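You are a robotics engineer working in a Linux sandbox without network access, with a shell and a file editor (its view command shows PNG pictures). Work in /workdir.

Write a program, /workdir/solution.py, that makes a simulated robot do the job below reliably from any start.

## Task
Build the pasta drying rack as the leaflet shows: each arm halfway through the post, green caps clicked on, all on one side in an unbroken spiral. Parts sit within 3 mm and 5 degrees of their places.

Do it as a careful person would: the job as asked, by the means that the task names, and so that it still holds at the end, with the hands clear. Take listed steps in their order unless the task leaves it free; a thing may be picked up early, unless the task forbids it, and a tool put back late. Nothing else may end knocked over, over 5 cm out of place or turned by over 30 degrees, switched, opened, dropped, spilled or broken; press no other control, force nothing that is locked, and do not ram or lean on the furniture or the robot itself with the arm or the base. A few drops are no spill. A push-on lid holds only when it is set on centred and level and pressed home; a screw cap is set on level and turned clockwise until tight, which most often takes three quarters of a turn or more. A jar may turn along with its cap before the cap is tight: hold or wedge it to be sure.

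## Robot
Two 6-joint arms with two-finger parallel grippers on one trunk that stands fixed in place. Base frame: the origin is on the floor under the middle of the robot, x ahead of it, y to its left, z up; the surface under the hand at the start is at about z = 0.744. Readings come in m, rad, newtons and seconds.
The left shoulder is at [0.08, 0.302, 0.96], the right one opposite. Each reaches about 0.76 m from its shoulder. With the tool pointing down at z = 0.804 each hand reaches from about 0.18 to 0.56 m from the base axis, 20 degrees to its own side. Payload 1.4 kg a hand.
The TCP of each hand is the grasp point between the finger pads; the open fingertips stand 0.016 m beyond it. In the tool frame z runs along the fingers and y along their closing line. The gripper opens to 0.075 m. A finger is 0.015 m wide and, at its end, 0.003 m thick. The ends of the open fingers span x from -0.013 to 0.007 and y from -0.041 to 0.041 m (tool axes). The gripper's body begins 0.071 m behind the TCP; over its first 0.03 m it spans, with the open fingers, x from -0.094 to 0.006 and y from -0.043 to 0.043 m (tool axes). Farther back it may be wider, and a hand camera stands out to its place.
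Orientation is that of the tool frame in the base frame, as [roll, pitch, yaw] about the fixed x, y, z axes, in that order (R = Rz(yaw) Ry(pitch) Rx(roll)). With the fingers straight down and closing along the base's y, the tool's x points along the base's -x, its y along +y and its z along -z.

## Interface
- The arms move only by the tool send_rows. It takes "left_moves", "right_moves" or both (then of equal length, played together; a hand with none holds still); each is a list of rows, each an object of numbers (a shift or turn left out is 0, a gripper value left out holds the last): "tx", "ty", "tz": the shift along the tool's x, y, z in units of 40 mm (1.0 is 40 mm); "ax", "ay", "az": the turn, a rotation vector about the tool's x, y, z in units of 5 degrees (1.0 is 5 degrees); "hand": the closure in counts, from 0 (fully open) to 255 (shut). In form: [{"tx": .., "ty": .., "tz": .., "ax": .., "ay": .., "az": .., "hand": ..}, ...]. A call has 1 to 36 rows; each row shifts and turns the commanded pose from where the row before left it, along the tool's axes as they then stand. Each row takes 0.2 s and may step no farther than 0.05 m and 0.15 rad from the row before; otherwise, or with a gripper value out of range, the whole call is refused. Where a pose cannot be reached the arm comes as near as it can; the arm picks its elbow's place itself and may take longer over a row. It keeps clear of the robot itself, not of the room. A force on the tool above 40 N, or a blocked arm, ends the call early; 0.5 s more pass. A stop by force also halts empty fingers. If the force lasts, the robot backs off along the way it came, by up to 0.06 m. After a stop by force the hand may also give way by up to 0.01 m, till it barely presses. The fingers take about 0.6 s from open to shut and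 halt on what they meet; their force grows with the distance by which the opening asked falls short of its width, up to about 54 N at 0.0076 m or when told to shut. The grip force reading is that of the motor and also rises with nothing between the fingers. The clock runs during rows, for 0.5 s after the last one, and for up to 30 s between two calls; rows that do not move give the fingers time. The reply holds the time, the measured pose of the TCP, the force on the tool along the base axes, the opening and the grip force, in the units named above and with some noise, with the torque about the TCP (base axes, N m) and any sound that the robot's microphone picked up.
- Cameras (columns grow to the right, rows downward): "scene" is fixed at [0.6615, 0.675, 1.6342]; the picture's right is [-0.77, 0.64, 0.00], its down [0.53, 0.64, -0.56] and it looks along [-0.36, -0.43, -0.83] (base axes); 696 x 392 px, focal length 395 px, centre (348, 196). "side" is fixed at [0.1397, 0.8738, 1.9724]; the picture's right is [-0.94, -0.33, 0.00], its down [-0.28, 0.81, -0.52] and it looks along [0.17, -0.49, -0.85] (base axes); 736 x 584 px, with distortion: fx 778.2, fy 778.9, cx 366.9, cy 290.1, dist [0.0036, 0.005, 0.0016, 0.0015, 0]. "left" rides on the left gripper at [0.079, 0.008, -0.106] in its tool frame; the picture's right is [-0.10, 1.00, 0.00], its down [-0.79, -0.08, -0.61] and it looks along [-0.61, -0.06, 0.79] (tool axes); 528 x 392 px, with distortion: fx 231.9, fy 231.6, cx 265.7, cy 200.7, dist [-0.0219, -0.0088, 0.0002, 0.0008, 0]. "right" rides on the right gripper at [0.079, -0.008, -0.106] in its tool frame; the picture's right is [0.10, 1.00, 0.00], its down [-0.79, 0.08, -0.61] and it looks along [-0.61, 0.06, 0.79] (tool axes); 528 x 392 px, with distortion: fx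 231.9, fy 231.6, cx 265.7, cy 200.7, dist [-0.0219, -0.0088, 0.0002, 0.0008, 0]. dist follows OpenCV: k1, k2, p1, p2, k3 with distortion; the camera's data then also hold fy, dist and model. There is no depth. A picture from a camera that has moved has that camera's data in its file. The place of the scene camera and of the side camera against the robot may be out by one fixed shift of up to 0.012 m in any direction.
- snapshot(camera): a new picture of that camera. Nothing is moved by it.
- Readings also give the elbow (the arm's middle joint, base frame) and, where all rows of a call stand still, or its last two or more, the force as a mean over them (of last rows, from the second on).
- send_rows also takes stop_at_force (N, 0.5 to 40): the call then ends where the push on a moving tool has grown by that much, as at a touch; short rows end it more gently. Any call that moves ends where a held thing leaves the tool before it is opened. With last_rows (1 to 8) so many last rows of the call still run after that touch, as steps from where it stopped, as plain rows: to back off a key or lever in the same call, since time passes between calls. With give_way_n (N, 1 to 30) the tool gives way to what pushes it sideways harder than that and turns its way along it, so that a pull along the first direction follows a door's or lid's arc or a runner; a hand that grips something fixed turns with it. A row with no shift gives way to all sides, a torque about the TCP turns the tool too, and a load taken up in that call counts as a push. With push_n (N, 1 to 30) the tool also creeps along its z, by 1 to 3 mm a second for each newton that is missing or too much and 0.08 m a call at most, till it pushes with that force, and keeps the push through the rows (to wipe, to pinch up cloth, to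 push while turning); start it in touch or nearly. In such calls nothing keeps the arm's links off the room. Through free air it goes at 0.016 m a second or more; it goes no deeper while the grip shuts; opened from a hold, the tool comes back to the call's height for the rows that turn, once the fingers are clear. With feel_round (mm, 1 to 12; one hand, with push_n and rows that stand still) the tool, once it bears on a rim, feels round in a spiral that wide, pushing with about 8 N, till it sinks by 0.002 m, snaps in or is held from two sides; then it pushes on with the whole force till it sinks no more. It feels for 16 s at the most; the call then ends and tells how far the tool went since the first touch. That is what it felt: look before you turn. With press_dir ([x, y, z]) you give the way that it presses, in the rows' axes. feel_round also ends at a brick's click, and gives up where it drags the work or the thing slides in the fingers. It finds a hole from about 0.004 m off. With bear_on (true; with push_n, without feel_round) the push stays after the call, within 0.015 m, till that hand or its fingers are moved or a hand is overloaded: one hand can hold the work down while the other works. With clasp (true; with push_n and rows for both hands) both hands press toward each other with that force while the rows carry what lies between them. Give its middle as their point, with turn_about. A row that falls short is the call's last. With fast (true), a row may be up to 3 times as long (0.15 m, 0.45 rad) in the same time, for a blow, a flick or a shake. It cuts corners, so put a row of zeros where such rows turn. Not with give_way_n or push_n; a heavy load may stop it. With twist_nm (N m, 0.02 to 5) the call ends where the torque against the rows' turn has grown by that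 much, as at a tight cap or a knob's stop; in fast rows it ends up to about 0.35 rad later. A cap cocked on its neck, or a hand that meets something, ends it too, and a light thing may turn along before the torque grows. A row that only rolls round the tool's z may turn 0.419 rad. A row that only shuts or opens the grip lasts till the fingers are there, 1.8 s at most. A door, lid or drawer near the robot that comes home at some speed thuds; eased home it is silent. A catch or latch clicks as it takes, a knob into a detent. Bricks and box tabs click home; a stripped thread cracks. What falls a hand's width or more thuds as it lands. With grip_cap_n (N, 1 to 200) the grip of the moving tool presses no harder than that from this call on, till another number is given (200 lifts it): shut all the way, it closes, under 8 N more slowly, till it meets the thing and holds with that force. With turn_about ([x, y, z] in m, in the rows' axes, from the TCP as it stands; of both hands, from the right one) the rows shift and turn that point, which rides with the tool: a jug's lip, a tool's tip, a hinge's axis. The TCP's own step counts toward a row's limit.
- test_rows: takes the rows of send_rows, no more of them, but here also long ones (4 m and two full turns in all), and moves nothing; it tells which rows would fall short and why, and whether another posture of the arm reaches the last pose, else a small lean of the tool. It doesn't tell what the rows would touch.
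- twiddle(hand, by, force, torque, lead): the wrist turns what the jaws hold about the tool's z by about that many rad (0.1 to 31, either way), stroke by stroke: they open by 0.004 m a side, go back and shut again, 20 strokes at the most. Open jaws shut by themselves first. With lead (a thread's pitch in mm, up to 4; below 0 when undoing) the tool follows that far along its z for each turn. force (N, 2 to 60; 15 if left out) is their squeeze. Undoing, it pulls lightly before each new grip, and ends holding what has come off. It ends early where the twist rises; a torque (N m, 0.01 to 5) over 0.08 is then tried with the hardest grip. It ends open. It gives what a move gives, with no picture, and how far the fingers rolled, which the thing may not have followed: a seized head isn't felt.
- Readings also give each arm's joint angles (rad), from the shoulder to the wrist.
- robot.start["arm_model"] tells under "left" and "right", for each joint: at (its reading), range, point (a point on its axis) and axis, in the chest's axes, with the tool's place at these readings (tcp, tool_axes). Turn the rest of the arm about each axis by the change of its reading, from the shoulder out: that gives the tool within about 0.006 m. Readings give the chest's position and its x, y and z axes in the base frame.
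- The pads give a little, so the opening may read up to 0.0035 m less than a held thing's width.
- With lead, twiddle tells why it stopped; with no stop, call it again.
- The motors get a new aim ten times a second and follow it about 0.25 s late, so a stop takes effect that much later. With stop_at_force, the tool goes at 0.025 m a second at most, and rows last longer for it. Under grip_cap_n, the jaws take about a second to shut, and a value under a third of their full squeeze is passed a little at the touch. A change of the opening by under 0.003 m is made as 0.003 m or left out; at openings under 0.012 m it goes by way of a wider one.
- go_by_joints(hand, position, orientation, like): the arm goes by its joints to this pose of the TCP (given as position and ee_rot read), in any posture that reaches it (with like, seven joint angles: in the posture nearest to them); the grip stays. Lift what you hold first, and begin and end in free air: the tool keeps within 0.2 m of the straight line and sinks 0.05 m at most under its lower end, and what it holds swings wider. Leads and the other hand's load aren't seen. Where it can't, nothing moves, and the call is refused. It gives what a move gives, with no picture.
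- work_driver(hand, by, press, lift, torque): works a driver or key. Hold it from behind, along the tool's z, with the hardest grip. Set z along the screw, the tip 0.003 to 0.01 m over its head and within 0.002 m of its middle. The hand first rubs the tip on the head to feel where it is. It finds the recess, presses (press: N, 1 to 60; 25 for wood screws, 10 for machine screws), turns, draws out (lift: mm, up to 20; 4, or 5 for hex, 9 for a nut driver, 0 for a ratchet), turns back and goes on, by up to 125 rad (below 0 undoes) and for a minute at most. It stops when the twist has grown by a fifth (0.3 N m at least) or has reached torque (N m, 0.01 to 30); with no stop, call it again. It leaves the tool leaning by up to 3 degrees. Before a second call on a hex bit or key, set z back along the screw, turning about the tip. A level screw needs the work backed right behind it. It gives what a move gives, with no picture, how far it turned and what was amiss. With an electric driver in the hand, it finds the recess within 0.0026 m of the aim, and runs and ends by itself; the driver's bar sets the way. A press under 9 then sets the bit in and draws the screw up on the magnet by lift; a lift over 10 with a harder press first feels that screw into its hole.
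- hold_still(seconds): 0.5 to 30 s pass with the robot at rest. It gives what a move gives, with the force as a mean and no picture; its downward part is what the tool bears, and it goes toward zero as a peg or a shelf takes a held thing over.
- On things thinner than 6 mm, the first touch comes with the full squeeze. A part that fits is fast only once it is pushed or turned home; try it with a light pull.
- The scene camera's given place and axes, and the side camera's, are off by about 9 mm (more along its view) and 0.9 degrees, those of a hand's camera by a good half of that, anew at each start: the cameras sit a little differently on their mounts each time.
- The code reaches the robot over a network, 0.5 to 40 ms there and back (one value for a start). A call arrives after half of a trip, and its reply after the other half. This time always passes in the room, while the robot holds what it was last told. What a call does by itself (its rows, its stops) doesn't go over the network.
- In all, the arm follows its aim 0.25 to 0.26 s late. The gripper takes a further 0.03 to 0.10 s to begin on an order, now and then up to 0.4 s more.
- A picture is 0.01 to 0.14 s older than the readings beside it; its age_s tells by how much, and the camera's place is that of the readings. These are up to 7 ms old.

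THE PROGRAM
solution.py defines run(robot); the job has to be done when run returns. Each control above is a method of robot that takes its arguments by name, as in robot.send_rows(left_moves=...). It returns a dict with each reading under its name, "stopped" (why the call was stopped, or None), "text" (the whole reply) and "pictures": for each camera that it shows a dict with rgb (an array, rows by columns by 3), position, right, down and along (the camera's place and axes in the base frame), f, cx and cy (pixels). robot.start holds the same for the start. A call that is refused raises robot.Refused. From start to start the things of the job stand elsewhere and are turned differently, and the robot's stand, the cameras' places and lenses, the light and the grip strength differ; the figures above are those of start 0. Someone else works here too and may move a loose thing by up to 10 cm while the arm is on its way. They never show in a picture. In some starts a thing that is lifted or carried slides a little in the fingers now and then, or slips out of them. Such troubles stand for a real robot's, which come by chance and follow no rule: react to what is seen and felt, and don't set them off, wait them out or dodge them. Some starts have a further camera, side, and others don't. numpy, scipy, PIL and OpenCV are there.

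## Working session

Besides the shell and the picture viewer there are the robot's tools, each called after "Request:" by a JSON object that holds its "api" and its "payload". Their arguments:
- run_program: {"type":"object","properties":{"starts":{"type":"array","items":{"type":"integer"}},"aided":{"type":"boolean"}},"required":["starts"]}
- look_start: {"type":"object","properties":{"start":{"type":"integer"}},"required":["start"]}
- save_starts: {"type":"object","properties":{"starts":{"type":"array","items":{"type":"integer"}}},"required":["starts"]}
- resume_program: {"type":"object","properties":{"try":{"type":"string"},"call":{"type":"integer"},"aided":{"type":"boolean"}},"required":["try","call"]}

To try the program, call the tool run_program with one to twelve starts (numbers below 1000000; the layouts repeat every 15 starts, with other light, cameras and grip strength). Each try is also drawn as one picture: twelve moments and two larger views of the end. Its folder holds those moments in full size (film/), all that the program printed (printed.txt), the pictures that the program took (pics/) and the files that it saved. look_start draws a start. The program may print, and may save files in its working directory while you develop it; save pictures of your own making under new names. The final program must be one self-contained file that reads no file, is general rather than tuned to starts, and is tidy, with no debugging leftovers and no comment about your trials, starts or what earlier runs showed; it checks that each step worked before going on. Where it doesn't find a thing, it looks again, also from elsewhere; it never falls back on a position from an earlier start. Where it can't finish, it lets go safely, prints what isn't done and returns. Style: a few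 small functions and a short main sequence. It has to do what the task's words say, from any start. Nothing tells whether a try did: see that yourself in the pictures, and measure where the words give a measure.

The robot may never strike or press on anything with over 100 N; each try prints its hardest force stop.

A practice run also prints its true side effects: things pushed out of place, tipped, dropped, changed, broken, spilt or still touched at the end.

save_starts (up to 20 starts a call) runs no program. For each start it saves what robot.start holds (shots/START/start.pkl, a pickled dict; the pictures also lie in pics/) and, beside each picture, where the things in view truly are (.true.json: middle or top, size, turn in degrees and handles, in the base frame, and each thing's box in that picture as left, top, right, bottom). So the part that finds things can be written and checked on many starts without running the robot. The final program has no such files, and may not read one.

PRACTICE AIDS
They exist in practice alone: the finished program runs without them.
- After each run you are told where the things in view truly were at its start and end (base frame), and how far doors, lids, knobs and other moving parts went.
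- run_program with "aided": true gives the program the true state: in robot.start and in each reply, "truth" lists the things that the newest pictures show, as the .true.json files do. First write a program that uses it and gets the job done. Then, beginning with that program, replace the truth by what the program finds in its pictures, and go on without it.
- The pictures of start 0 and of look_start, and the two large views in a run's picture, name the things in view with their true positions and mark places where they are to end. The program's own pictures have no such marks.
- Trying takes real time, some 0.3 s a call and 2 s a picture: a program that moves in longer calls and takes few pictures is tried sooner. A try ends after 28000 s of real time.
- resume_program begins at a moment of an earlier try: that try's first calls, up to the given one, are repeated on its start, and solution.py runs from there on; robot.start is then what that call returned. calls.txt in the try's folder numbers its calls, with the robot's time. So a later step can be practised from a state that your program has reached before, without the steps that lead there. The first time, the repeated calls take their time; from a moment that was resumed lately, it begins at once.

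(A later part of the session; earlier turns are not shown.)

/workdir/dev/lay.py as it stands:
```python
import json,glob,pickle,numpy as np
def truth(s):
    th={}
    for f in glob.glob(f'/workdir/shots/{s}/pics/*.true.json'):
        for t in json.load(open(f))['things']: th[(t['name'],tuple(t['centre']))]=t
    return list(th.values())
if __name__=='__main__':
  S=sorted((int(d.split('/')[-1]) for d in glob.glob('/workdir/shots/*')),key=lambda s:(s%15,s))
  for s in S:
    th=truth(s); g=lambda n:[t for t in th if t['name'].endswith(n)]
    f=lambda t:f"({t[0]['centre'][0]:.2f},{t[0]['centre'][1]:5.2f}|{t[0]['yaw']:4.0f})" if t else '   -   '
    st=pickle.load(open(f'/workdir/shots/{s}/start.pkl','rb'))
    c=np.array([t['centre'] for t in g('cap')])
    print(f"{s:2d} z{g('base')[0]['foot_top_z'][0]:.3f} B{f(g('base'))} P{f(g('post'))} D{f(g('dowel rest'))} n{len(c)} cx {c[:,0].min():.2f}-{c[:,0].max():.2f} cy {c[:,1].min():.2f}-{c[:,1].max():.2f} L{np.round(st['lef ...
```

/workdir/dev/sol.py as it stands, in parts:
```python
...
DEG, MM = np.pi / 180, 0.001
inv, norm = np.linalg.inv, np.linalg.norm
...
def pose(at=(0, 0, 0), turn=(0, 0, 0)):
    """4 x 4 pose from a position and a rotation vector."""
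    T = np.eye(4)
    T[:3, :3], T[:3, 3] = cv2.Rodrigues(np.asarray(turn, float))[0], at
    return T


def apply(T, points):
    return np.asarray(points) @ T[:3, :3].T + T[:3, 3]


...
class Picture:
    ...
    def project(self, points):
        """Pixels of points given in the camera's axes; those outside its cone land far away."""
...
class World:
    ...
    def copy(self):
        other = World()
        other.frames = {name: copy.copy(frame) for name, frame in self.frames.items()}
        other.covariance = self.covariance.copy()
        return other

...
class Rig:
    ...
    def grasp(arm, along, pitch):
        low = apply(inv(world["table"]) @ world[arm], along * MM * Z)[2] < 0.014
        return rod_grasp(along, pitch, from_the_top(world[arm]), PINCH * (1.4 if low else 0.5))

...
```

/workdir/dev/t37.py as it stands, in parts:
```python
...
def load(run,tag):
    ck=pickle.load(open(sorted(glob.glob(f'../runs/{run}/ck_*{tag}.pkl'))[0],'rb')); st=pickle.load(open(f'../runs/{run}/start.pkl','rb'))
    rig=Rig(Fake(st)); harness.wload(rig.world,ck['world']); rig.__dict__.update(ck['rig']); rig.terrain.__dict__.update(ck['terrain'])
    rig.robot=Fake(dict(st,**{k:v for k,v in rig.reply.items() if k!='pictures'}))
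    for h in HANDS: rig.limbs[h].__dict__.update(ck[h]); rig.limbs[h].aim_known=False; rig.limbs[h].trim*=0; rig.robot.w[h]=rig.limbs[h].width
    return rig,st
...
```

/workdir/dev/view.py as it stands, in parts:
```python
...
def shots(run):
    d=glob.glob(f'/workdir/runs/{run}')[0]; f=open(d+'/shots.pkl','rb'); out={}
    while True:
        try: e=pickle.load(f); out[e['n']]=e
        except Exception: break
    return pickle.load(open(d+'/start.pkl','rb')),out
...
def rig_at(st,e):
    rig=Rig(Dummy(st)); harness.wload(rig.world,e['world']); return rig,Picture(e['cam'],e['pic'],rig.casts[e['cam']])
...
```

View /workdir/tmp/a.png

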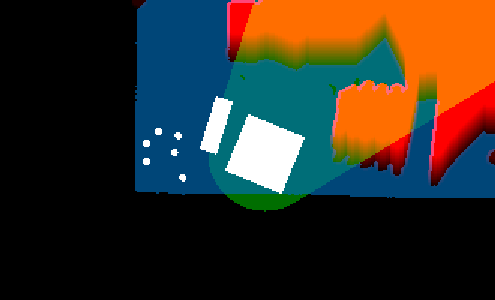

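Request:
{"api": "run_program", "payload": {"starts": [1003,2010,3001,4007,5013,6004,7010,8016,9008,10014,20006,30014], "aided": true}}

```text
start 1003: the program ran to its end; ended at 505 s after 313 calls; force stops 0; side effects: rack arm1 is still touched; picture: runs/023_start1003/film.png
truly, at the start (base frame, m): drying rack base middle [0.472, 0.044, 0.762], turned 9.0 degrees; drying rack post middle [0.597, 0.185, 0.777], turned -129.0 degrees; drying rack arm middle [0.337, -0.116, 0.764], turned -119.0 degrees; drying rack arm middle [0.315, -0.155, 0.764], turned -119.0 degrees; drying rack arm middle [0.294, -0.194, 0.764], turned -119.0 degrees; drying rack arm middle [0.272, -0.234, 0.764], turned -119.0 degrees; drying rack arm middle [0.25, -0.272, 0.764], turned -119.0 degrees; drying rack arm middle [0.228, -0.312, 0.764], turned -119.0 degrees; arm end cap middle [0.613, 0.311, 0.755], turned -144.0 degrees; arm end cap middle [0.761, 0.175, 0.755], turned -129.0 degrees; arm end cap middle [0.761, 0.104, 0.755], turned -31.0 degrees; arm end cap middle [0.646, 0.272, 0.755], turned -68.0 degrees; arm end cap middle [0.633, -0.042, 0.755], turned -137.0 degrees; arm end cap middle [0.628, 0.456, 0.755], turned 176.0 degrees; dowel rest middle [0.286, -0.216, 0.754], turned -119.0 degrees
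truly, at the end (base frame, m): drying rack base middle [0.472, 0.044, 0.762], turned 9.0 degrees; drying rack post middle [0.472, 0.044, 0.9], turned -81.0 degrees; drying rack arm middle [0.553, -0.127, 0.905], turned 25.0 degrees; drying rack arm middle [0.315, -0.155, 0.764], turned -119.0 degrees; drying rack arm middle [0.294, -0.194, 0.764], turned -119.0 degrees; drying rack arm middle [0.272, -0.234, 0.764], turned -119.0 degrees; drying rack arm middle [0.25, -0.272, 0.764], turned -119.0 degrees; drying rack arm middle [0.228, -0.312, 0.764], turned -119.0 degrees; arm end cap middle [0.613, 0.311, 0.755], turned -144.0 degrees; arm end cap middle [0.5, 0.318, 0.755], turned -66.0 degrees; arm end cap middle [0.561, 0.298, 0.755], turned 7.0 degrees; arm end cap middle [0.646, 0.272, 0.755], turned -68.0 degrees; arm end cap middle [0.539, 0.357, 0.755], turned -77.0 degrees; arm end cap middle [0.628, 0.456, 0.755], turned 176.0 degrees; drying rack leaflet middle [0.728, -0.156, 0.877], turned -134.0 degrees; dowel rest middle [0.286, -0.216, 0.754], turned -119.0 degrees
FAILED step 4 Setback(Setback('arm 5 did not show where expected'))

start 2010: the program ran to its end; ended at 1161 s after 822 calls; force stops 0; side effects: none; picture: runs/023_start2010/film.png
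truly, at the start (base frame, m): drying rack base middle [0.398, 0.026, 0.75], turned -17.0 degrees; drying rack post middle [0.401, 0.193, 0.765], turned -95.0 degrees; drying rack arm middle [0.364, -0.21, 0.752], turned -76.0 degrees; drying rack arm middle [0.374, -0.254, 0.752], turned -76.0 degrees; drying rack arm middle [0.385, -0.297, 0.752], turned -76.0 degrees; drying rack arm middle [0.395, -0.341, 0.752], turned -76.0 degrees; drying rack arm middle [0.406, -0.384, 0.752], turned -76.0 degrees; drying rack arm middle [0.416, -0.428, 0.752], turned -76.0 degrees; arm end cap middle [0.405, 0.265, 0.743], turned -100.0 degrees; arm end cap middle [0.309, 0.394, 0.743], turned -92.0 degrees; arm end cap middle [0.519, 0.379, 0.743], turned 78.0 degrees; arm end cap middle [0.423, 0.31, 0.743], turned -40.0 degrees; arm end cap middle [0.479, 0.263, 0.743], turned -110.0 degrees; arm end cap middle [0.555, 0.103, 0.743], turned 35.0 degrees; post rest middle [0.411, 0.192, 0.749], turned -95.0 degrees; dowel rest middle [0.394, -0.318, 0.742], turned -76.0 degrees
truly, at the end (base frame, m): drying rack base middle [0.432, 0.011, 0.75], turned -112.0 degrees; drying rack post middle [0.432, 0.011, 0.889], turned 160.0 degrees; drying rack arm middle [0.435, 0.009, 1.01], turned 53.0 degrees; drying rack arm middle [0.434, 0.007, 0.986], turned 25.0 degrees; drying rack arm middle [0.429, 0.011, 0.89], turned -93.0 degrees; drying rack arm middle [0.429, 0.007, 0.938], turned -37.0 degrees; drying rack arm middle [0.432, 0.007, 0.962], turned -5.0 degrees; drying rack arm middle [0.428, 0.01, 0.914], turned -68.0 degrees; arm end cap middle [0.329, 0.09, 1.01], turned 53.0 degrees; arm end cap middle [0.445, 0.14, 0.962], turned -5.0 degrees; arm end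 cap middle [0.51, 0.114, 0.938], turned 143.0 degrees; arm end cap middle [0.552, 0.06, 0.914], turned -68.0 degrees; arm end cap middle [0.562, 0.004, 0.89], turned -93.0 degrees; arm end cap middle [0.378, 0.128, 0.986], turned -155.0 degrees; dowel rest middle [0.394, -0.316, 0.742], turned -77.0 degrees; brass grinder nut middle [0.374, -0.575, 0.741], turned -95.0 degrees
END

start 3001: the program ran to its end; ended at 1161 s after 890 calls; force stops 0; side effects: none; picture: runs/023_start3001/film.png
truly, at the start (base frame, m): drying rack base middle [0.481, -0.048, 0.752], turned -155.0 degrees; drying rack post middle [0.406, 0.14, 0.767], turned -87.0 degrees; drying rack arm middle [0.535, -0.258, 0.754], turned -105.0 degrees; drying rack arm middle [0.524, -0.302, 0.754], turned -105.0 degrees; drying rack arm middle [0.513, -0.345, 0.754], turned -105.0 degrees; drying rack arm middle [0.501, -0.389, 0.754], turned -105.0 degrees; drying rack arm middle [0.49, -0.432, 0.754], turned -105.0 degrees; drying rack arm middle [0.479, -0.475, 0.754], turned -105.0 degrees; arm end cap middle [0.403, 0.265, 0.745], turned -6.0 degrees; arm end cap middle [0.552, 0.29, 0.745], turned -41.0 degrees; arm end cap middle [0.624, 0.331, 0.745], turned -95.0 degrees; arm end cap middle [0.278, 0.054, 0.745], turned -65.0 degrees; arm end cap middle [0.486, 0.299, 0.745], turned 74.0 degrees; arm end cap middle [0.593, 0.21, 0.745], turned -97.0 degrees; post rest middle [0.415, 0.14, 0.75], turned -87.0 degrees; dowel rest middle [0.511, -0.368, 0.744], turned -105.0 degrees
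truly, at the end (base frame, m): drying rack base middle [0.495, -0.043, 0.752], turned 158.0 degrees; drying rack post middle [0.495, -0.043, 0.89], turned 158.0 degrees; drying rack arm middle [0.491, -0.043, 0.891], turned -96.0 degrees; drying rack arm middle [0.493, -0.044, 0.915], turned -70.0 degrees; drying rack arm middle [0.493, -0.046, 0.939], turned -39.0 degrees; drying rack arm middle [0.495, -0.048, 0.963], turned -7.0 degrees; drying rack arm middle [0.497, -0.047, 0.987], turned 23.0 degrees; drying rack arm middle [0.499, -0.046, 1.011], turned 51.0 degrees; arm end cap middle [0.577, 0.057, 0.939], turned -39.0 degrees; arm end cap middle [0.624, -0.058, 0.891], turned -96.0 degrees; arm end cap middle [0.395, 0.037, 1.011], turned -129.0 degrees; arm end cap middle [0.511, 0.084, 0.963], turned -7.0 degrees; arm end cap middle [0.618, 0.002, 0.915], turned 111.0 degrees; arm end cap middle [0.446, 0.076, 0.987], turned 23.0 degrees; dowel rest middle [0.511, -0.368, 0.744], turned -105.0 degrees; post rest middle [0.415, 0.14, 0.75], turned -87.0 degrees
END

start 4007: the program ran to its end; ended at 1185 s after 885 calls; force stops 0; side effects: none; picture: runs/023_start4007/film.png
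truly, at the start (base frame, m): drying rack base middle [0.47, -0.011, 0.755], turned 1.0 degrees; drying rack post middle [0.429, 0.196, 0.77], turned -86.0 degrees; drying rack arm middle [0.505, -0.178, 0.757], turned -81.0 degrees; drying rack arm middle [0.513, -0.222, 0.757], turned -81.0 degrees; drying rack arm middle [0.52, -0.266, 0.757], turned -81.0 degrees; drying rack arm middle [0.527, -0.311, 0.757], turned -81.0 degrees; drying rack arm middle [0.535, -0.355, 0.757], turned -81.0 degrees; drying rack arm middle [0.542, -0.399, 0.757], turned -81.0 degrees; arm end cap middle [0.361, 0.371, 0.748], turned -79.0 degrees; arm end cap middle [0.53, 0.271, 0.748], turned -48.0 degrees; arm end cap middle [0.33, 0.032, 0.748], turned -4.0 degrees; arm end cap middle [0.465, 0.273, 0.748], turned -153.0 degrees; arm end cap middle [0.501, 0.133, 0.748], turned 119.0 degrees; arm end cap middle [0.35, 0.125, 0.748], turned 39.0 degrees; brass grinder nut middle [0.477, -0.593, 0.746], turned -86.0 degrees; white burr ring middle [0.403, -0.693, 0.746], turned -86.0 degrees
truly, at the end (base frame, m): drying rack base middle [0.473, -0.013, 0.755], turned -112.0 degrees; drying rack post middle [0.473, -0.013, 0.894], turned 158.0 degrees; drying rack arm middle [0.47, -0.012, 0.895], turned -96.0 degrees; drying rack arm middle [0.469, -0.014, 0.919], turned -68.0 degrees; drying rack arm middle [0.47, -0.016, 0.943], turned -39.0 degrees; drying rack arm middle [0.472, -0.018, 0.967], turned -8.0 degrees; drying rack arm middle [0.475, -0.017, 0.991], turned 24.0 degrees; drying rack arm middle [0.476, -0.015, 1.015], turned 51.0 degrees; arm end cap middle [0.373, 0.068, 1.015], turned 51.0 degrees; arm end cap middle [0.42, 0.105, 0.991], turned 24.0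 degrees; arm end cap middle [0.554, 0.088, 0.943], turned -39.0 degrees; arm end cap middle [0.602, -0.027, 0.895], turned -96.0 degrees; arm end cap middle [0.49, 0.114, 0.967], turned 172.0 degrees; arm end cap middle [0.593, 0.035, 0.919], turned 112.0 degrees; post rest middle [0.438, 0.197, 0.754], turned -86.0 degrees; dowel rest middle [0.529, -0.288, 0.747], turned -80.0 degrees
END

start 5013: the program ran to its end; ended at 1248 s after 902 calls; force stops 0; side effects: none; picture: runs/023_start5013/film.png
truly, at the start (base frame, m): drying rack base middle [0.588, 0.039, 0.763], turned -67.0 degrees; drying rack post middle [0.503, 0.268, 0.778], turned -104.0 degrees; drying rack arm middle [0.515, -0.176, 0.765], turned -94.0 degrees; drying rack arm middle [0.512, -0.221, 0.765], turned -94.0 degrees; drying rack arm middle [0.509, -0.265, 0.765], turned -94.0 degrees; drying rack arm middle [0.505, -0.311, 0.765], turned -94.0 degrees; drying rack arm middle [0.502, -0.355, 0.765], turned -94.0 degrees; drying rack arm middle [0.498, -0.4, 0.765], turned -94.0 degrees; arm end cap middle [0.601, 0.349, 0.756], turned -89.0 degrees; arm end cap middle [0.661, 0.364, 0.756], turned 138.0 degrees; arm end cap middle [0.409, 0.204, 0.756], turned 86.0 degrees; arm end cap middle [0.477, 0.447, 0.756], turned 28.0 degrees; arm end cap middle [0.547, 0.402, 0.756], turned -179.0 degrees; arm end cap middle [0.816, 0.335, 0.756], turned 152.0 degrees; white burr ring middle [0.39, -0.635, 0.754], turned -96.0 degrees; brass grinder nut middle [0.479, -0.548, 0.754], turned -96.0 degrees
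truly, at the end (base frame, m): drying rack base middle [0.516, 0.018, 0.763], turned -112.0 degrees; drying rack post middle [0.516, 0.018, 0.902], turned 159.0 degrees; drying rack arm middle [0.512, 0.018, 0.902], turned -97.0 degrees; drying rack arm middle [0.513, 0.017, 0.926], turned -68.0 degrees; drying rack arm middle [0.513, 0.014, 0.95], turned -38.0 degrees; drying rack arm middle [0.515, 0.015, 0.974], turned -7.0 degrees; drying rack arm middle [0.517, 0.015, 0.998], turned 26.0 degrees; drying rack arm middle [0.518, 0.016, 1.022], turned 55.0 degrees; arm end cap middle [0.636, 0.067, 0.926], turned -68.0 degrees; arm end cap middle [0.532, 0.147, 0.974], turned 173.0 degrees; arm end cap middle [0.595, 0.119, 0.95], turned 142.0 degrees; arm end cap middle [0.409, 0.092, 1.022], turned 55.0 degrees; arm end cap middle [0.644, 0.002, 0.902], turned 83.0 degrees; arm end cap middle [0.46, 0.135, 0.998], turned -154.0 degrees; dowel rest middle [0.511, -0.289, 0.755], turned -94.0 degrees; brass grinder nut middle [0.479, -0.548, 0.754], turned -96.0 degrees
END

start 6004: the program ran to its end; ended at 1009 s after 987 calls; force stops 0; side effects: rack arm1 is still touched; picture: runs/023_start6004/film.png
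truly, at the start (base frame, m): drying rack base middle [0.505, 0.083, 0.757], turned 93.0 degrees; drying rack post middle [0.451, 0.248, 0.772], turned -89.0 degrees; drying rack arm middle [0.431, -0.081, 0.759], turned -86.0 degrees; drying rack arm middle [0.435, -0.126, 0.759], turned -86.0 degrees; drying rack arm middle [0.438, -0.17, 0.759], turned -86.0 degrees; drying rack arm middle [0.441, -0.216, 0.759], turned -86.0 degrees; drying rack arm middle [0.444, -0.26, 0.759], turned -86.0 degrees; drying rack arm middle [0.448, -0.305, 0.759], turned -86.0 degrees; arm end cap middle [0.656, 0.317, 0.75], turned -142.0 degrees; arm end cap middle [0.717, 0.362, 0.75], turned -159.0 degrees; arm end cap middle [0.339, 0.103, 0.75], turned -164.0 degrees; arm end cap middle [0.291, 0.071, 0.75], turned -68.0 degrees; arm end cap middle [0.508, 0.365, 0.75], turned -96.0 degrees; arm end cap middle [0.337, 0.382, 0.75], turned 2.0 degrees; brass grinder nut middle [0.411, -0.535, 0.748], turned -92.0 degrees; white burr ring middle [0.327, -0.627, 0.748], turned -92.0 degrees
truly, at the end (base frame, m): drying rack base middle [0.493, 0.104, 0.757], turned 93.0 degrees; drying rack post middle [0.498, 0.11, 0.897], turned -87.0 degrees; drying rack arm middle [0.398, -0.006, 0.927], turned -37.0 degrees; drying rack arm middle [0.435, -0.126, 0.759], turned -86.0 degrees; drying rack arm middle [0.439, -0.17, 0.759], turned -86.0 degrees; drying rack arm middle [0.441, -0.216, 0.759], turned -86.0 degrees; drying rack arm middle [0.445, -0.26, 0.759], turned -86.0 degrees; drying rack arm middle [0.448, -0.305, 0.759], turned -86.0 degrees; arm end cap middle [0.656, 0.317, 0.75], turned -142.0 degrees; arm end cap middle [0.459, 0.336, 0.75], turned -160.0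 degrees; arm end cap middle [0.559, 0.356, 0.75], turned -119.0 degrees; arm end cap middle [0.519, 0.315, 0.75], turned -24.0 degrees; arm end cap middle [0.508, 0.365, 0.75], turned -96.0 degrees; arm end cap middle [0.337, 0.382, 0.75], turned 2.0 degrees; post rest middle [0.461, 0.248, 0.756], turned -89.0 degrees; dowel rest middle [0.444, -0.193, 0.749], turned -86.0 degrees
FAILED step 4 Setback(Setback('arm 0 and post did not go together'))

start 7010: the program ran to its end; ended at 1336 s after 959 calls; force stops 0; side effects: none; picture: runs/023_start7010/film.png
truly, at the start (base frame, m): drying rack base middle [0.565, 0.002, 0.764], turned 15.0 degrees; drying rack post middle [0.45, 0.227, 0.779], turned -93.0 degrees; drying rack arm middle [0.553, -0.239, 0.766], turned -96.0 degrees; drying rack arm middle [0.548, -0.283, 0.766], turned -96.0 degrees; drying rack arm middle [0.544, -0.327, 0.766], turned -96.0 degrees; drying rack arm middle [0.539, -0.373, 0.766], turned -96.0 degrees; drying rack arm middle [0.535, -0.417, 0.766], turned -96.0 degrees; drying rack arm middle [0.531, -0.462, 0.766], turned -96.0 degrees; arm end cap middle [0.582, 0.349, 0.757], turned 80.0 degrees; arm end cap middle [0.727, 0.284, 0.757], turned -147.0 degrees; arm end cap middle [0.687, 0.383, 0.757], turned -166.0 degrees; arm end cap middle [0.768, 0.209, 0.757], turned 112.0 degrees; arm end cap middle [0.517, 0.431, 0.757], turned -112.0 degrees; arm end cap middle [0.455, 0.343, 0.757], turned 169.0 degrees; brass grinder nut middle [0.505, -0.591, 0.755], turned -90.0 degrees; white burr ring middle [0.425, -0.687, 0.755], turned -90.0 degrees
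truly, at the end (base frame, m): drying rack base middle [0.526, 0.006, 0.764], turned -113.0 degrees; drying rack post middle [0.526, 0.007, 0.903], turned 157.0 degrees; drying rack arm middle [0.522, 0.007, 0.904], turned -97.0 degrees; drying rack arm middle [0.523, 0.006, 0.928], turned -70.0 degrees; drying rack arm middle [0.523, 0.003, 0.952], turned -39.0 degrees; drying rack arm middle [0.525, 0.002, 0.976], turned -8.0 degrees; drying rack arm middle [0.528, 0.003, 1.0], turned 24.0 degrees; drying rack arm middle [0.53, 0.004, 1.024], turned 54.0 degrees; arm end cap middle [0.654, -0.01, 0.904], turned 83.0 degrees; arm end cap middle [0.607, 0.106, 0.952], turned 141.0 degrees; arm end cap middle [0.545, 0.133, 0.976], turned 171.0 degrees; arm end cap middle [0.648, 0.052, 0.928], turned 110.0 degrees; arm end cap middle [0.421, 0.081, 1.024], turned -126.0 degrees; arm end cap middle [0.474, 0.125, 1.0], turned -156.0 degrees; post rest middle [0.46, 0.227, 0.763], turned -93.0 degrees; dowel rest middle [0.546, -0.351, 0.756], turned -96.0 degrees
END

start 8016: the program ran to its end; ended at 1190 s after 866 calls; force stops 0; side effects: none; picture: runs/023_start8016/film.png
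truly, at the start (base frame, m): drying rack base middle [0.465, 0.083, 0.751], turned -172.0 degrees; drying rack post middle [0.424, 0.243, 0.766], turned -84.0 degrees; drying rack arm middle [0.434, -0.168, 0.753], turned -71.0 degrees; drying rack arm middle [0.449, -0.211, 0.753], turned -71.0 degrees; drying rack arm middle [0.463, -0.252, 0.753], turned -71.0 degrees; drying rack arm middle [0.478, -0.296, 0.753], turned -71.0 degrees; drying rack arm middle [0.492, -0.337, 0.753], turned -71.0 degrees; drying rack arm middle [0.507, -0.38, 0.753], turned -71.0 degrees; arm end cap middle [0.599, 0.126, 0.744], turned -176.0 degrees; arm end cap middle [0.298, 0.436, 0.744], turned 150.0 degrees; arm end cap middle [0.598, 0.309, 0.744], turned -11.0 degrees; arm end cap middle [0.456, 0.313, 0.744], turned 57.0 degrees; arm end cap middle [0.308, -0.012, 0.744], turned -134.0 degrees; arm end cap middle [0.395, 0.432, 0.744], turned -15.0 degrees; post rest middle [0.433, 0.244, 0.749], turned -84.0 degrees; brass grinder nut middle [0.49, -0.546, 0.741], turned -86.0 degrees
truly, at the end (base frame, m): drying rack base middle [0.471, 0.06, 0.751], turned 70.0 degrees; drying rack post middle [0.471, 0.06, 0.889], turned 162.0 degrees; drying rack arm middle [0.466, 0.06, 0.89], turned -91.0 degrees; drying rack arm middle [0.469, 0.058, 0.914], turned -64.0 degrees; drying rack arm middle [0.468, 0.055, 0.938], turned -35.0 degrees; drying rack arm middle [0.471, 0.057, 0.962], turned -4.0 degrees; drying rack arm middle [0.472, 0.056, 0.986], turned 26.0 degrees; drying rack arm middle [0.474, 0.058, 1.01], turned 55.0 degrees; arm end cap middle [0.6, 0.057, 0.89], turned 89.0 degrees; arm end cap middle [0.479, 0.19, 0.962], turned 176.0 degrees;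 arm end cap middle [0.413, 0.176, 0.986], turned 26.0 degrees; arm end cap middle [0.589, 0.116, 0.914], turned -64.0 degrees; arm end cap middle [0.545, 0.164, 0.938], turned -35.0 degrees; arm end cap middle [0.365, 0.134, 1.01], turned 55.0 degrees; post rest middle [0.433, 0.245, 0.749], turned -84.0 degrees; dowel rest middle [0.474, -0.271, 0.743], turned -71.0 degrees
END

start 9008: the program ran to its end; ended at 1326 s after 945 calls; force stops 0; side effects: none; picture: runs/023_start9008/film.png
truly, at the start (base frame, m): drying rack base middle [0.569, 0.054, 0.751], turned 99.0 degrees; drying rack post middle [0.404, 0.237, 0.766], turned -96.0 degrees; drying rack arm middle [0.493, -0.169, 0.753], turned -98.0 degrees; drying rack arm middle [0.487, -0.213, 0.753], turned -98.0 degrees; drying rack arm middle [0.481, -0.257, 0.753], turned -98.0 degrees; drying rack arm middle [0.475, -0.303, 0.753], turned -98.0 degrees; drying rack arm middle [0.469, -0.346, 0.753], turned -98.0 degrees; drying rack arm middle [0.463, -0.391, 0.753], turned -98.0 degrees; arm end cap middle [0.351, 0.031, 0.744], turned 152.0 degrees; arm end cap middle [0.675, 0.295, 0.744], turned -127.0 degrees; arm end cap middle [0.386, 0.129, 0.744], turned 108.0 degrees; arm end cap middle [0.527, 0.359, 0.744], turned -62.0 degrees; arm end cap middle [0.643, 0.345, 0.744], turned -11.0 degrees; arm end cap middle [0.449, 0.444, 0.744], turned -38.0 degrees; post rest middle [0.413, 0.236, 0.75], turned -96.0 degrees; dowel rest middle [0.482, -0.281, 0.743], turned -98.0 degrees
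truly, at the end (base frame, m): drying rack base middle [0.533, 0.035, 0.751], turned -22.0 degrees; drying rack post middle [0.533, 0.035, 0.89], turned 160.0 degrees; drying rack arm middle [0.529, 0.035, 0.891], turned -93.0 degrees; drying rack arm middle [0.53, 0.033, 0.915], turned -63.0 degrees; drying rack arm middle [0.53, 0.031, 0.939], turned -36.0 degrees; drying rack arm middle [0.533, 0.031, 0.963], turned -4.0 degrees; drying rack arm middle [0.535, 0.031, 0.987], turned 25.0 degrees; drying rack arm middle [0.536, 0.032, 1.011], turned 55.0 degrees; arm end cap middle [0.426, 0.108, 1.011], turned -125.0 degrees; arm end cap middle [0.478, 0.151, 0.987], turned -155.0 degrees; arm end cap middle [0.662, 0.027, 0.891], turned 87.0 degrees; arm end cap middle [0.607, 0.139, 0.939], turned -36.0 degrees; arm end cap middle [0.542, 0.164, 0.963], turned -4.0 degrees; arm end cap middle [0.648, 0.093, 0.915], turned -63.0 degrees; post rest middle [0.413, 0.237, 0.75], turned -96.0 degrees; dowel rest middle [0.482, -0.281, 0.743], turned -97.0 degrees
END

start 10014: the program ran to its end; ended at 1221 s after 890 calls; force stops 0; side effects: none; picture: runs/023_start10014/film.png
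truly, at the start (base frame, m): drying rack base middle [0.577, -0.007, 0.76], turned 99.0 degrees; drying rack post middle [0.448, 0.198, 0.775], turned -83.0 degrees; drying rack arm middle [0.572, -0.227, 0.762], turned -94.0 degrees; drying rack arm middle [0.569, -0.272, 0.762], turned -94.0 degrees; drying rack arm middle [0.565, -0.316, 0.762], turned -94.0 degrees; drying rack arm middle [0.562, -0.361, 0.762], turned -94.0 degrees; drying rack arm middle [0.558, -0.405, 0.762], turned -94.0 degrees; drying rack arm middle [0.555, -0.45, 0.762], turned -94.0 degrees; arm end cap middle [0.443, 0.303, 0.753], turned 27.0 degrees; arm end cap middle [0.477, 0.12, 0.753], turned -157.0 degrees; arm end cap middle [0.509, 0.327, 0.753], turned -166.0 degrees; arm end cap middle [0.409, 0.122, 0.753], turned 173.0 degrees; arm end cap middle [0.526, 0.123, 0.753], turned 166.0 degrees; arm end cap middle [0.438, 0.393, 0.753], turned 170.0 degrees; post rest middle [0.458, 0.198, 0.758], turned -83.0 degrees; white burr ring middle [0.477, -0.686, 0.751], turned -84.0 degrees
truly, at the end (base frame, m): drying rack base middle [0.531, 0.0, 0.76], turned -24.0 degrees; drying rack post middle [0.531, 0.0, 0.898], turned 158.0 degrees; drying rack arm middle [0.526, 0.001, 0.899], turned -99.0 degrees; drying rack arm middle [0.526, -0.001, 0.923], turned -68.0 degrees; drying rack arm middle [0.529, -0.002, 0.947], turned -39.0 degrees; drying rack arm middle [0.53, -0.003, 0.971], turned -8.0 degrees; drying rack arm middle [0.532, -0.002, 0.995], turned 24.0 degrees; drying rack arm middle [0.534, -0.002, 1.019], turned 53.0 degrees; arm end cap middle [0.658, -0.02, 0.899], turned -100.0 degrees; arm end cap middle [0.65, 0.048, 0.923], turned -68.0 degrees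; arm end cap middle [0.549, 0.128, 0.971], turned 172.0 degrees; arm end cap middle [0.427, 0.078, 1.019], turned -127.0 degrees; arm end cap middle [0.613, 0.101, 0.947], turned 141.0 degrees; arm end cap middle [0.478, 0.119, 0.995], turned -156.0 degrees; post rest middle [0.458, 0.199, 0.758], turned -83.0 degrees; dowel rest middle [0.568, -0.338, 0.752], turned -95.0 degrees
END

start 20006: the program ran to its end; ended at 1401 s after 988 calls; force stops 0; side effects: none; picture: runs/023_start20006/film.png
truly, at the start (base frame, m): drying rack base middle [0.552, -0.078, 0.756], turned -95.0 degrees; drying rack post middle [0.451, 0.127, 0.771], turned -104.0 degrees; drying rack arm middle [0.429, -0.296, 0.758], turned -89.0 degrees; drying rack arm middle [0.43, -0.341, 0.758], turned -89.0 degrees; drying rack arm middle [0.43, -0.385, 0.758], turned -89.0 degrees; drying rack arm middle [0.431, -0.431, 0.758], turned -89.0 degrees; drying rack arm middle [0.431, -0.475, 0.758], turned -89.0 degrees; drying rack arm middle [0.432, -0.52, 0.758], turned -89.0 degrees; arm end cap middle [0.359, -0.01, 0.749], turned -82.0 degrees; arm end cap middle [0.398, 0.05, 0.749], turned -100.0 degrees; arm end cap middle [0.512, 0.242, 0.749], turned -162.0 degrees; arm end cap middle [0.464, 0.241, 0.749], turned 61.0 degrees; arm end cap middle [0.712, 0.256, 0.749], turned -57.0 degrees; arm end cap middle [0.672, 0.132, 0.749], turned 11.0 degrees; dowel rest middle [0.434, -0.408, 0.748], turned -89.0 degrees; post rest middle [0.461, 0.125, 0.754], turned -104.0 degrees
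truly, at the end (base frame, m): drying rack base middle [0.498, -0.068, 0.756], turned 133.0 degrees; drying rack post middle [0.498, -0.068, 0.894], turned 135.0 degrees; drying rack arm middle [0.492, -0.065, 0.895], turned -120.0 degrees; drying rack arm middle [0.429, -0.341, 0.758], turned -89.0 degrees; drying rack arm middle [0.431, -0.385, 0.758], turned -89.0 degrees; drying rack arm middle [0.499, -0.068, 0.943], turned -63.0 degrees; drying rack arm middle [0.491, -0.068, 0.919], turned -91.0 degrees; drying rack arm middle [0.496, -0.072, 0.968], turned -31.0 degrees; arm end cap middle [0.579, 0.339, 0.749], turned -37.0 degrees; arm end cap middle [0.617, -0.007, 0.943], turned -63.0 degrees; arm end cap middle [0.607, -0.132, 0.895], turned -120.0 degrees; arm end cap middle [0.464, 0.241, 0.749], turned 61.0 degrees; arm end cap middle [0.624, -0.072, 0.919], turned -91.0 degrees; arm end cap middle [0.672, 0.132, 0.749], turned 11.0 degrees; dowel rest middle [0.435, -0.408, 0.748], turned -89.0 degrees; drying rack leaflet middle [0.778, -0.096, 0.871], turned -98.0 degrees
FAILED step 12 Setback(NoWay('no way to take an arm'))

start 30014: the program ran to its end; ended at 1161 s after 853 calls; force stops 0; side effects: none; picture: runs/023_start30014/film.png
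truly, at the start (base frame, m): drying rack base middle [0.509, 0.012, 0.749], turned -94.0 degrees; drying rack post middle [0.451, 0.206, 0.764], turned -76.0 degrees; drying rack arm middle [0.49, -0.25, 0.751], turned -113.0 degrees; drying rack arm middle [0.473, -0.291, 0.751], turned -113.0 degrees; drying rack arm middle [0.456, -0.332, 0.751], turned -113.0 degrees; drying rack arm middle [0.438, -0.374, 0.751], turned -113.0 degrees; drying rack arm middle [0.42, -0.415, 0.751], turned -113.0 degrees; drying rack arm middle [0.403, -0.456, 0.751], turned -113.0 degrees; arm end cap middle [0.33, -0.058, 0.742], turned 8.0 degrees; arm end cap middle [0.43, 0.315, 0.742], turned 139.0 degrees; arm end cap middle [0.352, 0.115, 0.742], turned -133.0 degrees; arm end cap middle [0.608, 0.353, 0.742], turned -179.0 degrees; arm end cap middle [0.404, 0.413, 0.742], turned 47.0 degrees; arm end cap middle [0.544, 0.29, 0.742], turned 110.0 degrees; dowel rest middle [0.45, -0.354, 0.741], turned -113.0 degrees; post rest middle [0.461, 0.207, 0.748], turned -76.0 degrees
truly, at the end (base frame, m): drying rack base middle [0.51, 0.021, 0.749], turned 160.0 degrees; drying rack post middle [0.51, 0.021, 0.888], turned 161.0 degrees; drying rack arm middle [0.506, 0.021, 0.889], turned -92.0 degrees; drying rack arm middle [0.507, 0.02, 0.913], turned -65.0 degrees; drying rack arm middle [0.508, 0.018, 0.937], turned -35.0 degrees; drying rack arm middle [0.51, 0.017, 0.961], turned -4.0 degrees; drying rack arm middle [0.512, 0.017, 0.985], turned 28.0 degrees; drying rack arm middle [0.514, 0.019, 1.009], turned 58.0 degrees; arm end cap middle [0.4, 0.089, 1.009], turned 58.0 degrees; arm end cap middle [0.628, 0.077, 0.913], turned 115.0 degrees; arm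 end cap middle [0.45, 0.135, 0.985], turned 28.0 degrees; arm end cap middle [0.639, 0.016, 0.889], turned 88.0 degrees; arm end cap middle [0.583, 0.128, 0.937], turned -35.0 degrees; arm end cap middle [0.519, 0.15, 0.961], turned 176.0 degrees; dowel rest middle [0.451, -0.353, 0.741], turned -114.0 degrees; post rest middle [0.46, 0.208, 0.748], turned -76.0 degrees
END
```

```bash
cd /workdir
cat > dev/rep.sh <<'E'
#!/bin/bash
for d in /workdir/runs/$1_*; do echo "== ${d##*start}"; awk '/^STEP/{s=$2} /see#/{match($0,/#[0-9]+/); n=substr($0,RSTART,RLENGTH)} /SETBACK|NO VIEW|  slid|forget/ && s>0 {print "  s" s, n, $0} /^off/{o=o "|" $0} END{gsub(/off|\[[0-9], [^]]*\]/,"",o); gsub(/ +/," ",o); if(o)print "  " o}' $d/out.txt | sed "s/SETBACK //; s/Setback//; s/'//g" | cut -c1-${2:-150}; done
E
chmod +x dev/rep.sh; dev/rep.sh 023
```

```text
== 10014
  s3 #120 (an arm was stopped on its way) [slide_rack, glide, follow, drive, send]
  s3 #130    forget base
  s17 #820   best NO VIEW arm 0 (0, 0)
  s17 #869   best NO VIEW arm 5 (0, 0)
  | [-2.8 -3.4 0.2 -2.5 1.1 -5.3] | [-0.3 -0.5 0.2 -0.2 1.6 -0.1] 
== 1003
  s4 #202 (arm 5 did not show where expected) [mount_first_arm, mount_arm, thread_arm, check]
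  s4 #235 (arm 5 did not show where expected) [mount_first_arm, mount_arm, thread_arm, check]
  s4 #247 (the left arm did not get where it was sent) [mount_first_arm, mount_arm, fetch_far_caps, gather_caps, pick, take_hold, glide, follow]
  s4 #283 (arm 5 did not show where expected) [mount_first_arm, mount_arm, thread_arm, check]
  s4 #298 (arm 5 did not show where expected) [mount_first_arm, mount_arm, thread_arm, check]
  s4 #313 (arm 5 did not show where expected) [mount_first_arm, mount_arm, thread_arm, check]
== 20006
  s6 #202 (arm 1 slipped out of the right hand) [mount_arm, pick, withdraw, glide, follow, drive, send]
  s6 #220 (arm 2 slipped out of the right hand) [mount_arm, pick, withdraw, glide, follow, drive, send]
  s12 #586   best NO VIEW arm 0 (0, 0)
  s12 #631 NoWay(no way to take an arm) [mount_arm, facing, <lambda>, plan_arm, best_of]
  s12 #636    forget cap 5
  s12 #639    slid arm 5 0.9772727272727273 1.8030495944518776
  s12 #694 NoWay(no way to take an arm) [mount_arm, facing, <lambda>, plan_arm, best_of]
  s12 #768 NoWay(no way to take an arm) [mount_arm, facing, <lambda>, plan_arm, best_of]
  s12 #776    slid arm 5 0.963855421686747 2.400445148906638
  s12 #843 NoWay(no way to take an arm) [mount_arm, facing, <lambda>, plan_arm, best_of]
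  s12 #851    slid arm 5 0.8910891089108911 -8.035287306485783
  s12 #911 NoWay(no way to take an arm) [mount_arm, facing, <lambda>, plan_arm, best_of]
  s12 #919    slid arm 5 0.9491525423728814 -3.7161943137232756
  s12 #987 NoWay(no way to take an arm) [mount_arm, facing, <lambda>, plan_arm, best_of]
== 2010
  s14 #600 (cap 4 has moved) [mount_cap, pick, take_hold]
  s14 #605    forget cap 4
  | [-5.3 -3.2 -1.1 0.2 0.2 0.6] | [ 0.7 -0.6 -1.2 0.1 0.1 0.6] 
== 3001
  | [-3.3 -3.1 -1.9 -2.2 1.6 -0.4] | [-0. 1.4 0.1 -0.7 0.2 -0.3] 
== 30014
  s17 #834   best NO VIEW arm 5 (0, 0)
  | [-0.6 -4.4 -0.4 0.5 0.1 2.1] | [ 0. 1. -0.1 0.2 -0.2 0.2] 
== 4007
  s17 #864   best NO VIEW arm 5 (0, 0)
  | [-2. -2.1 -0.4 -1.1 -0.6 1.8] | [ 0.5 -0.7 -0.4 -1. -0.9 -0.3] 
== 5013
  s8 #260 (cap 0 did not show where expected) [mount_cap, pick, take_hold, check]
  s8 #264    forget cap 0
  s8 #266    slid arm 0 0.9545454545454546 1.8298493388148596
  | [ 2.5 -3.9 1.7 0.6 0.8 0.9] | [-0.5 1. -0.8 0.6 1. 1.4] 
== 6004
  s4 #194 (arm 0 is stuck in the mouth of its hole) [mount_first_arm, mount_arm, thread_arm]
  s4 #335 (arm 0 and post did not go together) [mount_first_arm, mount_arm, thread_arm, feel_in]
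  s4 #538 (arm 0 and post did not go together) [mount_first_arm, mount_arm, thread_arm, feel_in]
  s4 #670 (arm 2 and post did not go together) [mount_first_arm, mount_arm, thread_arm, feel_in]
  s4 #803 (arm 2 and post did not go together) [mount_first_arm, mount_arm, thread_arm, feel_in]
  s4 #986 (arm 0 and post did not go together) [mount_first_arm, mount_arm, thread_arm, feel_in]
== 7010
  s4 #122    forget cap 1
  s17 #890   best NO VIEW arm 4 (0, 0)
  s17 #904   best NO VIEW arm 5 (0, 0)
  s17 #937   best NO VIEW arm 5 (0, 0)
  | [-3.3 -5.3 2.1 -1. 1.9 -6.7] | [ 0.1 0.5 -0.7 -0.9 -0.1 -1.9] | [ 0.2 0.5 -0.8 -0.9 0.1 -0.5] 
== 8016
  s9 #310 (the left arm did not get where it was sent) [mount_cap, press_cap, glide, follow]
  s17 #833   best NO VIEW arm 1 (0, 0)
  | [-0.9 -2.2 -1.8 0.9 0.7 0.7] | [-0.9 1. -1.4 1.2 1. 0.9] 
== 9008
  s17 #907   best NO VIEW arm 4 (0, 0)
  s17 #921   best NO VIEW arm 5 (0, 0)
  | [-4.5 -2.4 -1.4 -1.7 2.1 1.7] | [-0.1 0. -1.2 0.3 -0.1 0.7] 
```

```bash
cd /workdir; cat > dev/at.sh <<'E'
#!/bin/bash
# at.sh RUN FROM TO : log lines between two call numbers
awk -v a=$2 -v b=$3 '/#[0-9]+/{match($0,/#[0-9]+/); n=substr($0,RSTART+1,RLENGTH-1)+0} n>=a && n<=b' /workdir/runs/$1/out.txt | sed 's/  */ /g; s/send //' | cut -c1-${4:-170}
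E
chmod +x dev/at.sh; dev/at.sh 023_start20006 193 202; dev/at.sh 023_start20006 216 220; echo; dev/at.sh 023_start1003 196 202; cd dev; python3 view.py "023_start20006,023_start1003" "[197,215];[200,202]" 2 1 fit
```

```text
 see#193 left b:100 p:97 a0:97 | b[1,0,-2]y-143t0 p[1,-1,0]y-144t0
 centre 0.7
 #194 t268 r n2 [ 419.3 -165.1 889.7] F [-1.3, -0.4, -0.1] w 0.0435
 #195 t269 r n6 [ 390.6 -180.9 926.5] F [1.8, 1.9, 0.6] w 0.0435
 see#196 left b:100 p:97 a0:97 | b[1,1,-2]y-143t0 p[1,-1,0]y-144t0
 centre end 0.1
 #197 t274 l n17 [ 278. 377.8 1060. ] F [0.9, 0.2, -0.1] w 0.0439
turn -4
 best take an arm (16, 2)
 #198 t275 r n2 [ 390.5 -180.6 926.4] F [2.0, 0.9, -0.2] w 0.0435
 #199 t278 r n11 [ 299. -341.3 808.9] F [-1.6, 0.7, 0.2] w 0.0435
 see#200 right b:92 p:100 | b[2,1,-2]y-143t0 p[1,-1,0]y-144t0
 #201 t280 r n5 [ 301.1 -341.6 783.6] F [-2.0, 0.6, 1.4] w 0.0435
 see#202 right b:73 p:100 | b[2,1,-2]y-143t0 p[2,0,0]y-144t0
 #216 t295 r n2 [ 274.4 -374.7 1059.4] F [0.0, -0.6, 0.0] w 0.0445
 #217 t297 r n9 [ 296.6 -384.5 808.2] F [-2.3, 1.4, 1.1] w 0.0445
 see#218 right b:86 p:100 a0:91 | b[2,-1,-2]y-143t0 p[2,-1,0]y-144t0
 #219 t299 r n5 [ 301.2 -384.8 782.6] F [-0.9, -0.8, 2.8] w 0.0445
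 see#220 right b:95 p:100 | b[2,-1,-2]y-143t0 p[2,-1,0]y-144t0

 #196 t328 r n5 [ 379.6 -123.9 979.9] F [-1.1, -0.8, 0.6] w 0.0445
 settle right [0.5 0.1 0.4]
 #197 t329 r n2 [ 380.1 -123.5 977.6] F [0.3, -1.6, 0.0] w 0.0105
 #198 t330 l n2 [383.9 125.1 969.3] F [0.0, 0.7, -0.2] w 0.0435
 #199 t332 l n6 [ 367.8 153.7 1008.4] F [2.1, -2.2, 1.4] w 0.0435
 #200 t336 l n18 [ 281.8 373.4 1058.2] F [1.3, -0.6, 0.5] w 0.0435
 best thread arm 5 (19, 2)
 #201 t340 r n12 [ 597.5 -234.1 915.9] F [-3.4, -0.4, -0.5] w 0.0105
 see#202 right b:42 c0:0 c1:0 c3:0 c4:0 a5:0 | b[0,1,0]y9t0 a5[-1,6,-3]
SETBACK Setback('arm 5 did not show where expected') ['mount_first_arm', 'mount_arm', 'thread_arm', 'check']Traceback (most recent call last):
  File "/workdir/dev/view.py", line 19, in <module>
    rig,p=rig_at(st,S[n]); w=rig.world
                    ~^^^
KeyError: 197
```

View /workdir/tmp/a.png

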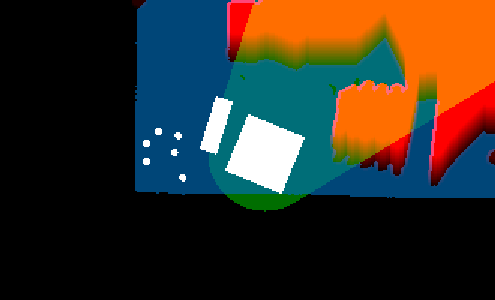

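```bash
cd /workdir; dev/at.sh 023_start20006 203 208; dev/at.sh 023_start20006 221 226; cd dev; python3 view.py "023_start20006,023_start1003" "[202];[202]" 2 1 fit
```

```text
 #203 t282 r n5 [ 303.9 -342.9 760.1] F [0.5, 1.0, 0.6] w 0.0435
 settle right [ 0.4 -0.5 -1. ]
 #204 t283 r n2 [ 304.1 -342.5 759.6] F [0.0, -0.9, 2.1] w 0.0187
 #205 t284 r n6 [ 307.9 -342.8 809.5] F [1.1, -0.2, -1.9] w 0.0 !! ['stopped in row 6 (right hand): the held thing left the tool; the commanded pose is now the measured o
SETBACK Setback('arm 1 slipped out of the right hand') ['mount_arm', 'pick', 'withdraw', 'glide', 'follow', 'drive', 'send']
 #206 t285 l n1 [ 278.2 377.8 1059.9] F [-0.3, 0.0, -0.1] w 0.0439
 #207 t286 go_b r n0 [ 307.8 -342.7 809.3] F [-0.3, -1.1, -0.4] w 0.0
 #208 t287 r n1 [ 308.5 -342.3 809.7] F [-0.7, -0.6, -1.2] w 0.0
 #221 t301 r n5 [ 304.4 -385. 757.9] F [0.3, 0.1, 2.1] w 0.0445
 settle right [0.6 0.1 0.3]
 #222 t302 r n2 [ 304.3 -384.7 757. ] F [-0.2, 0.0, 1.3] w 0.0187
 #223 t303 r n6 [ 307.1 -385.1 807.9] F [-0.6, -0.2, -2.3] w 0.0 !! ['stopped in row 6 (right hand): the held thing left the tool; the commanded pose is now the measured 
SETBACK Setback('arm 2 slipped out of the right hand') ['mount_arm', 'pick', 'withdraw', 'glide', 'follow', 'drive', 'send']
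 #224 t304 l n1 [ 278.4 377.3 1059.9] F [-0.6, -1.0, -1.1] w 0.0439
 #225 t305 go_b r n0 [ 306.9 -385. 807.7] F [-0.7, 0.0, 0.5] w 0.0
 #226 t306 r n1 [ 308.1 -385.2 808.5] F [3.6, -0.9, -1.9] w 0.0
   right b:75 p:100 a1:100 a2:100 a3:99 a4:93 a5:71
   right b:38 c0:0 c1:0 c3:0 c4:0 a3:82 a4:67 a5:0
```

View /workdir/tmp/a.png

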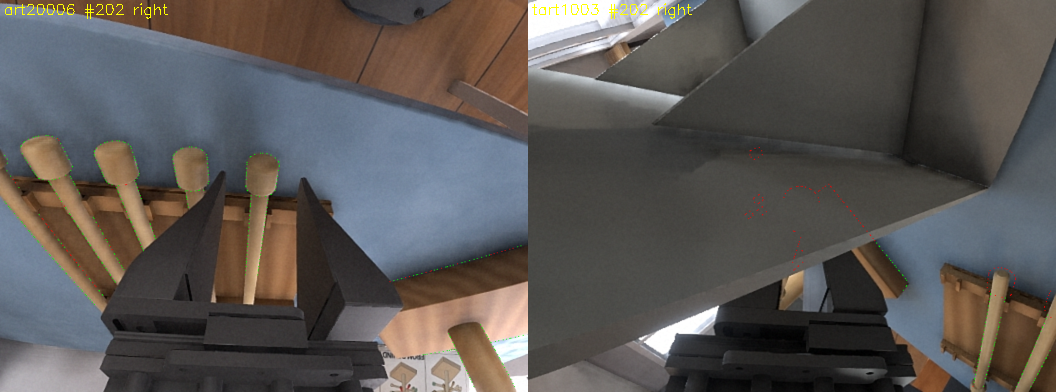

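```bash
cd /workdir/dev; cat > t40.py <<'E'
from t26 import *
st,S=shots('023_start1003'); ims=[]
print([(n,S[n]['cam']) for n in sorted(S)[:10]])
T=pose([.728,-.156,.744],-134*DEG*Z)
rig,p=rig_at(st,S[202]); print('cam in leaflet',apply(inv(T),rig.world['right camera'][:3,3]))
for n in [k for k in sorted(S) if S[k]['cam'] in('scene','side') and k>202][:2]:
    rig,p=rig_at(st,S[n]); im=p.rgb[...,::-1].astype(np.uint8).copy(); C=inv(rig.world[p.camera])
    for sx in(-.21,.21):
        for y,z,c in [(-.0965,0,(0,0,255)),(.0965,0,(0,0,255)),(0,.265,(0,255,0)),(.048,.265,(255,0,0)),(.0965,.265,(0,255,255))]:
            q=p.project(apply(C@T,[[sx,y,z]]))[0]; cv2.circle(im,tuple(q.astype(int)),3,c,-1)
    q=p.project(apply(C@T,[[0,0,.1]]))[0].astype(int); x=max(q[0]-130,0); y=max(q[1]-130,0); ims.append(cv2.resize(im[y:y+260,x:x+260],(450,450)))
cv2.imwrite('../tmp/a.png',np.hstack(ims))
E
python3 t40.py
```

```text
[(5, 'scene'), (6, 'side'), (7, 'left'), (8, 'right'), (10, 'left'), (12, 'right'), (14, 'left'), (16, 'right'), (18, 'left'), (20, 'right')]
cam in leaflet [0.226 0.052 0.219]
```

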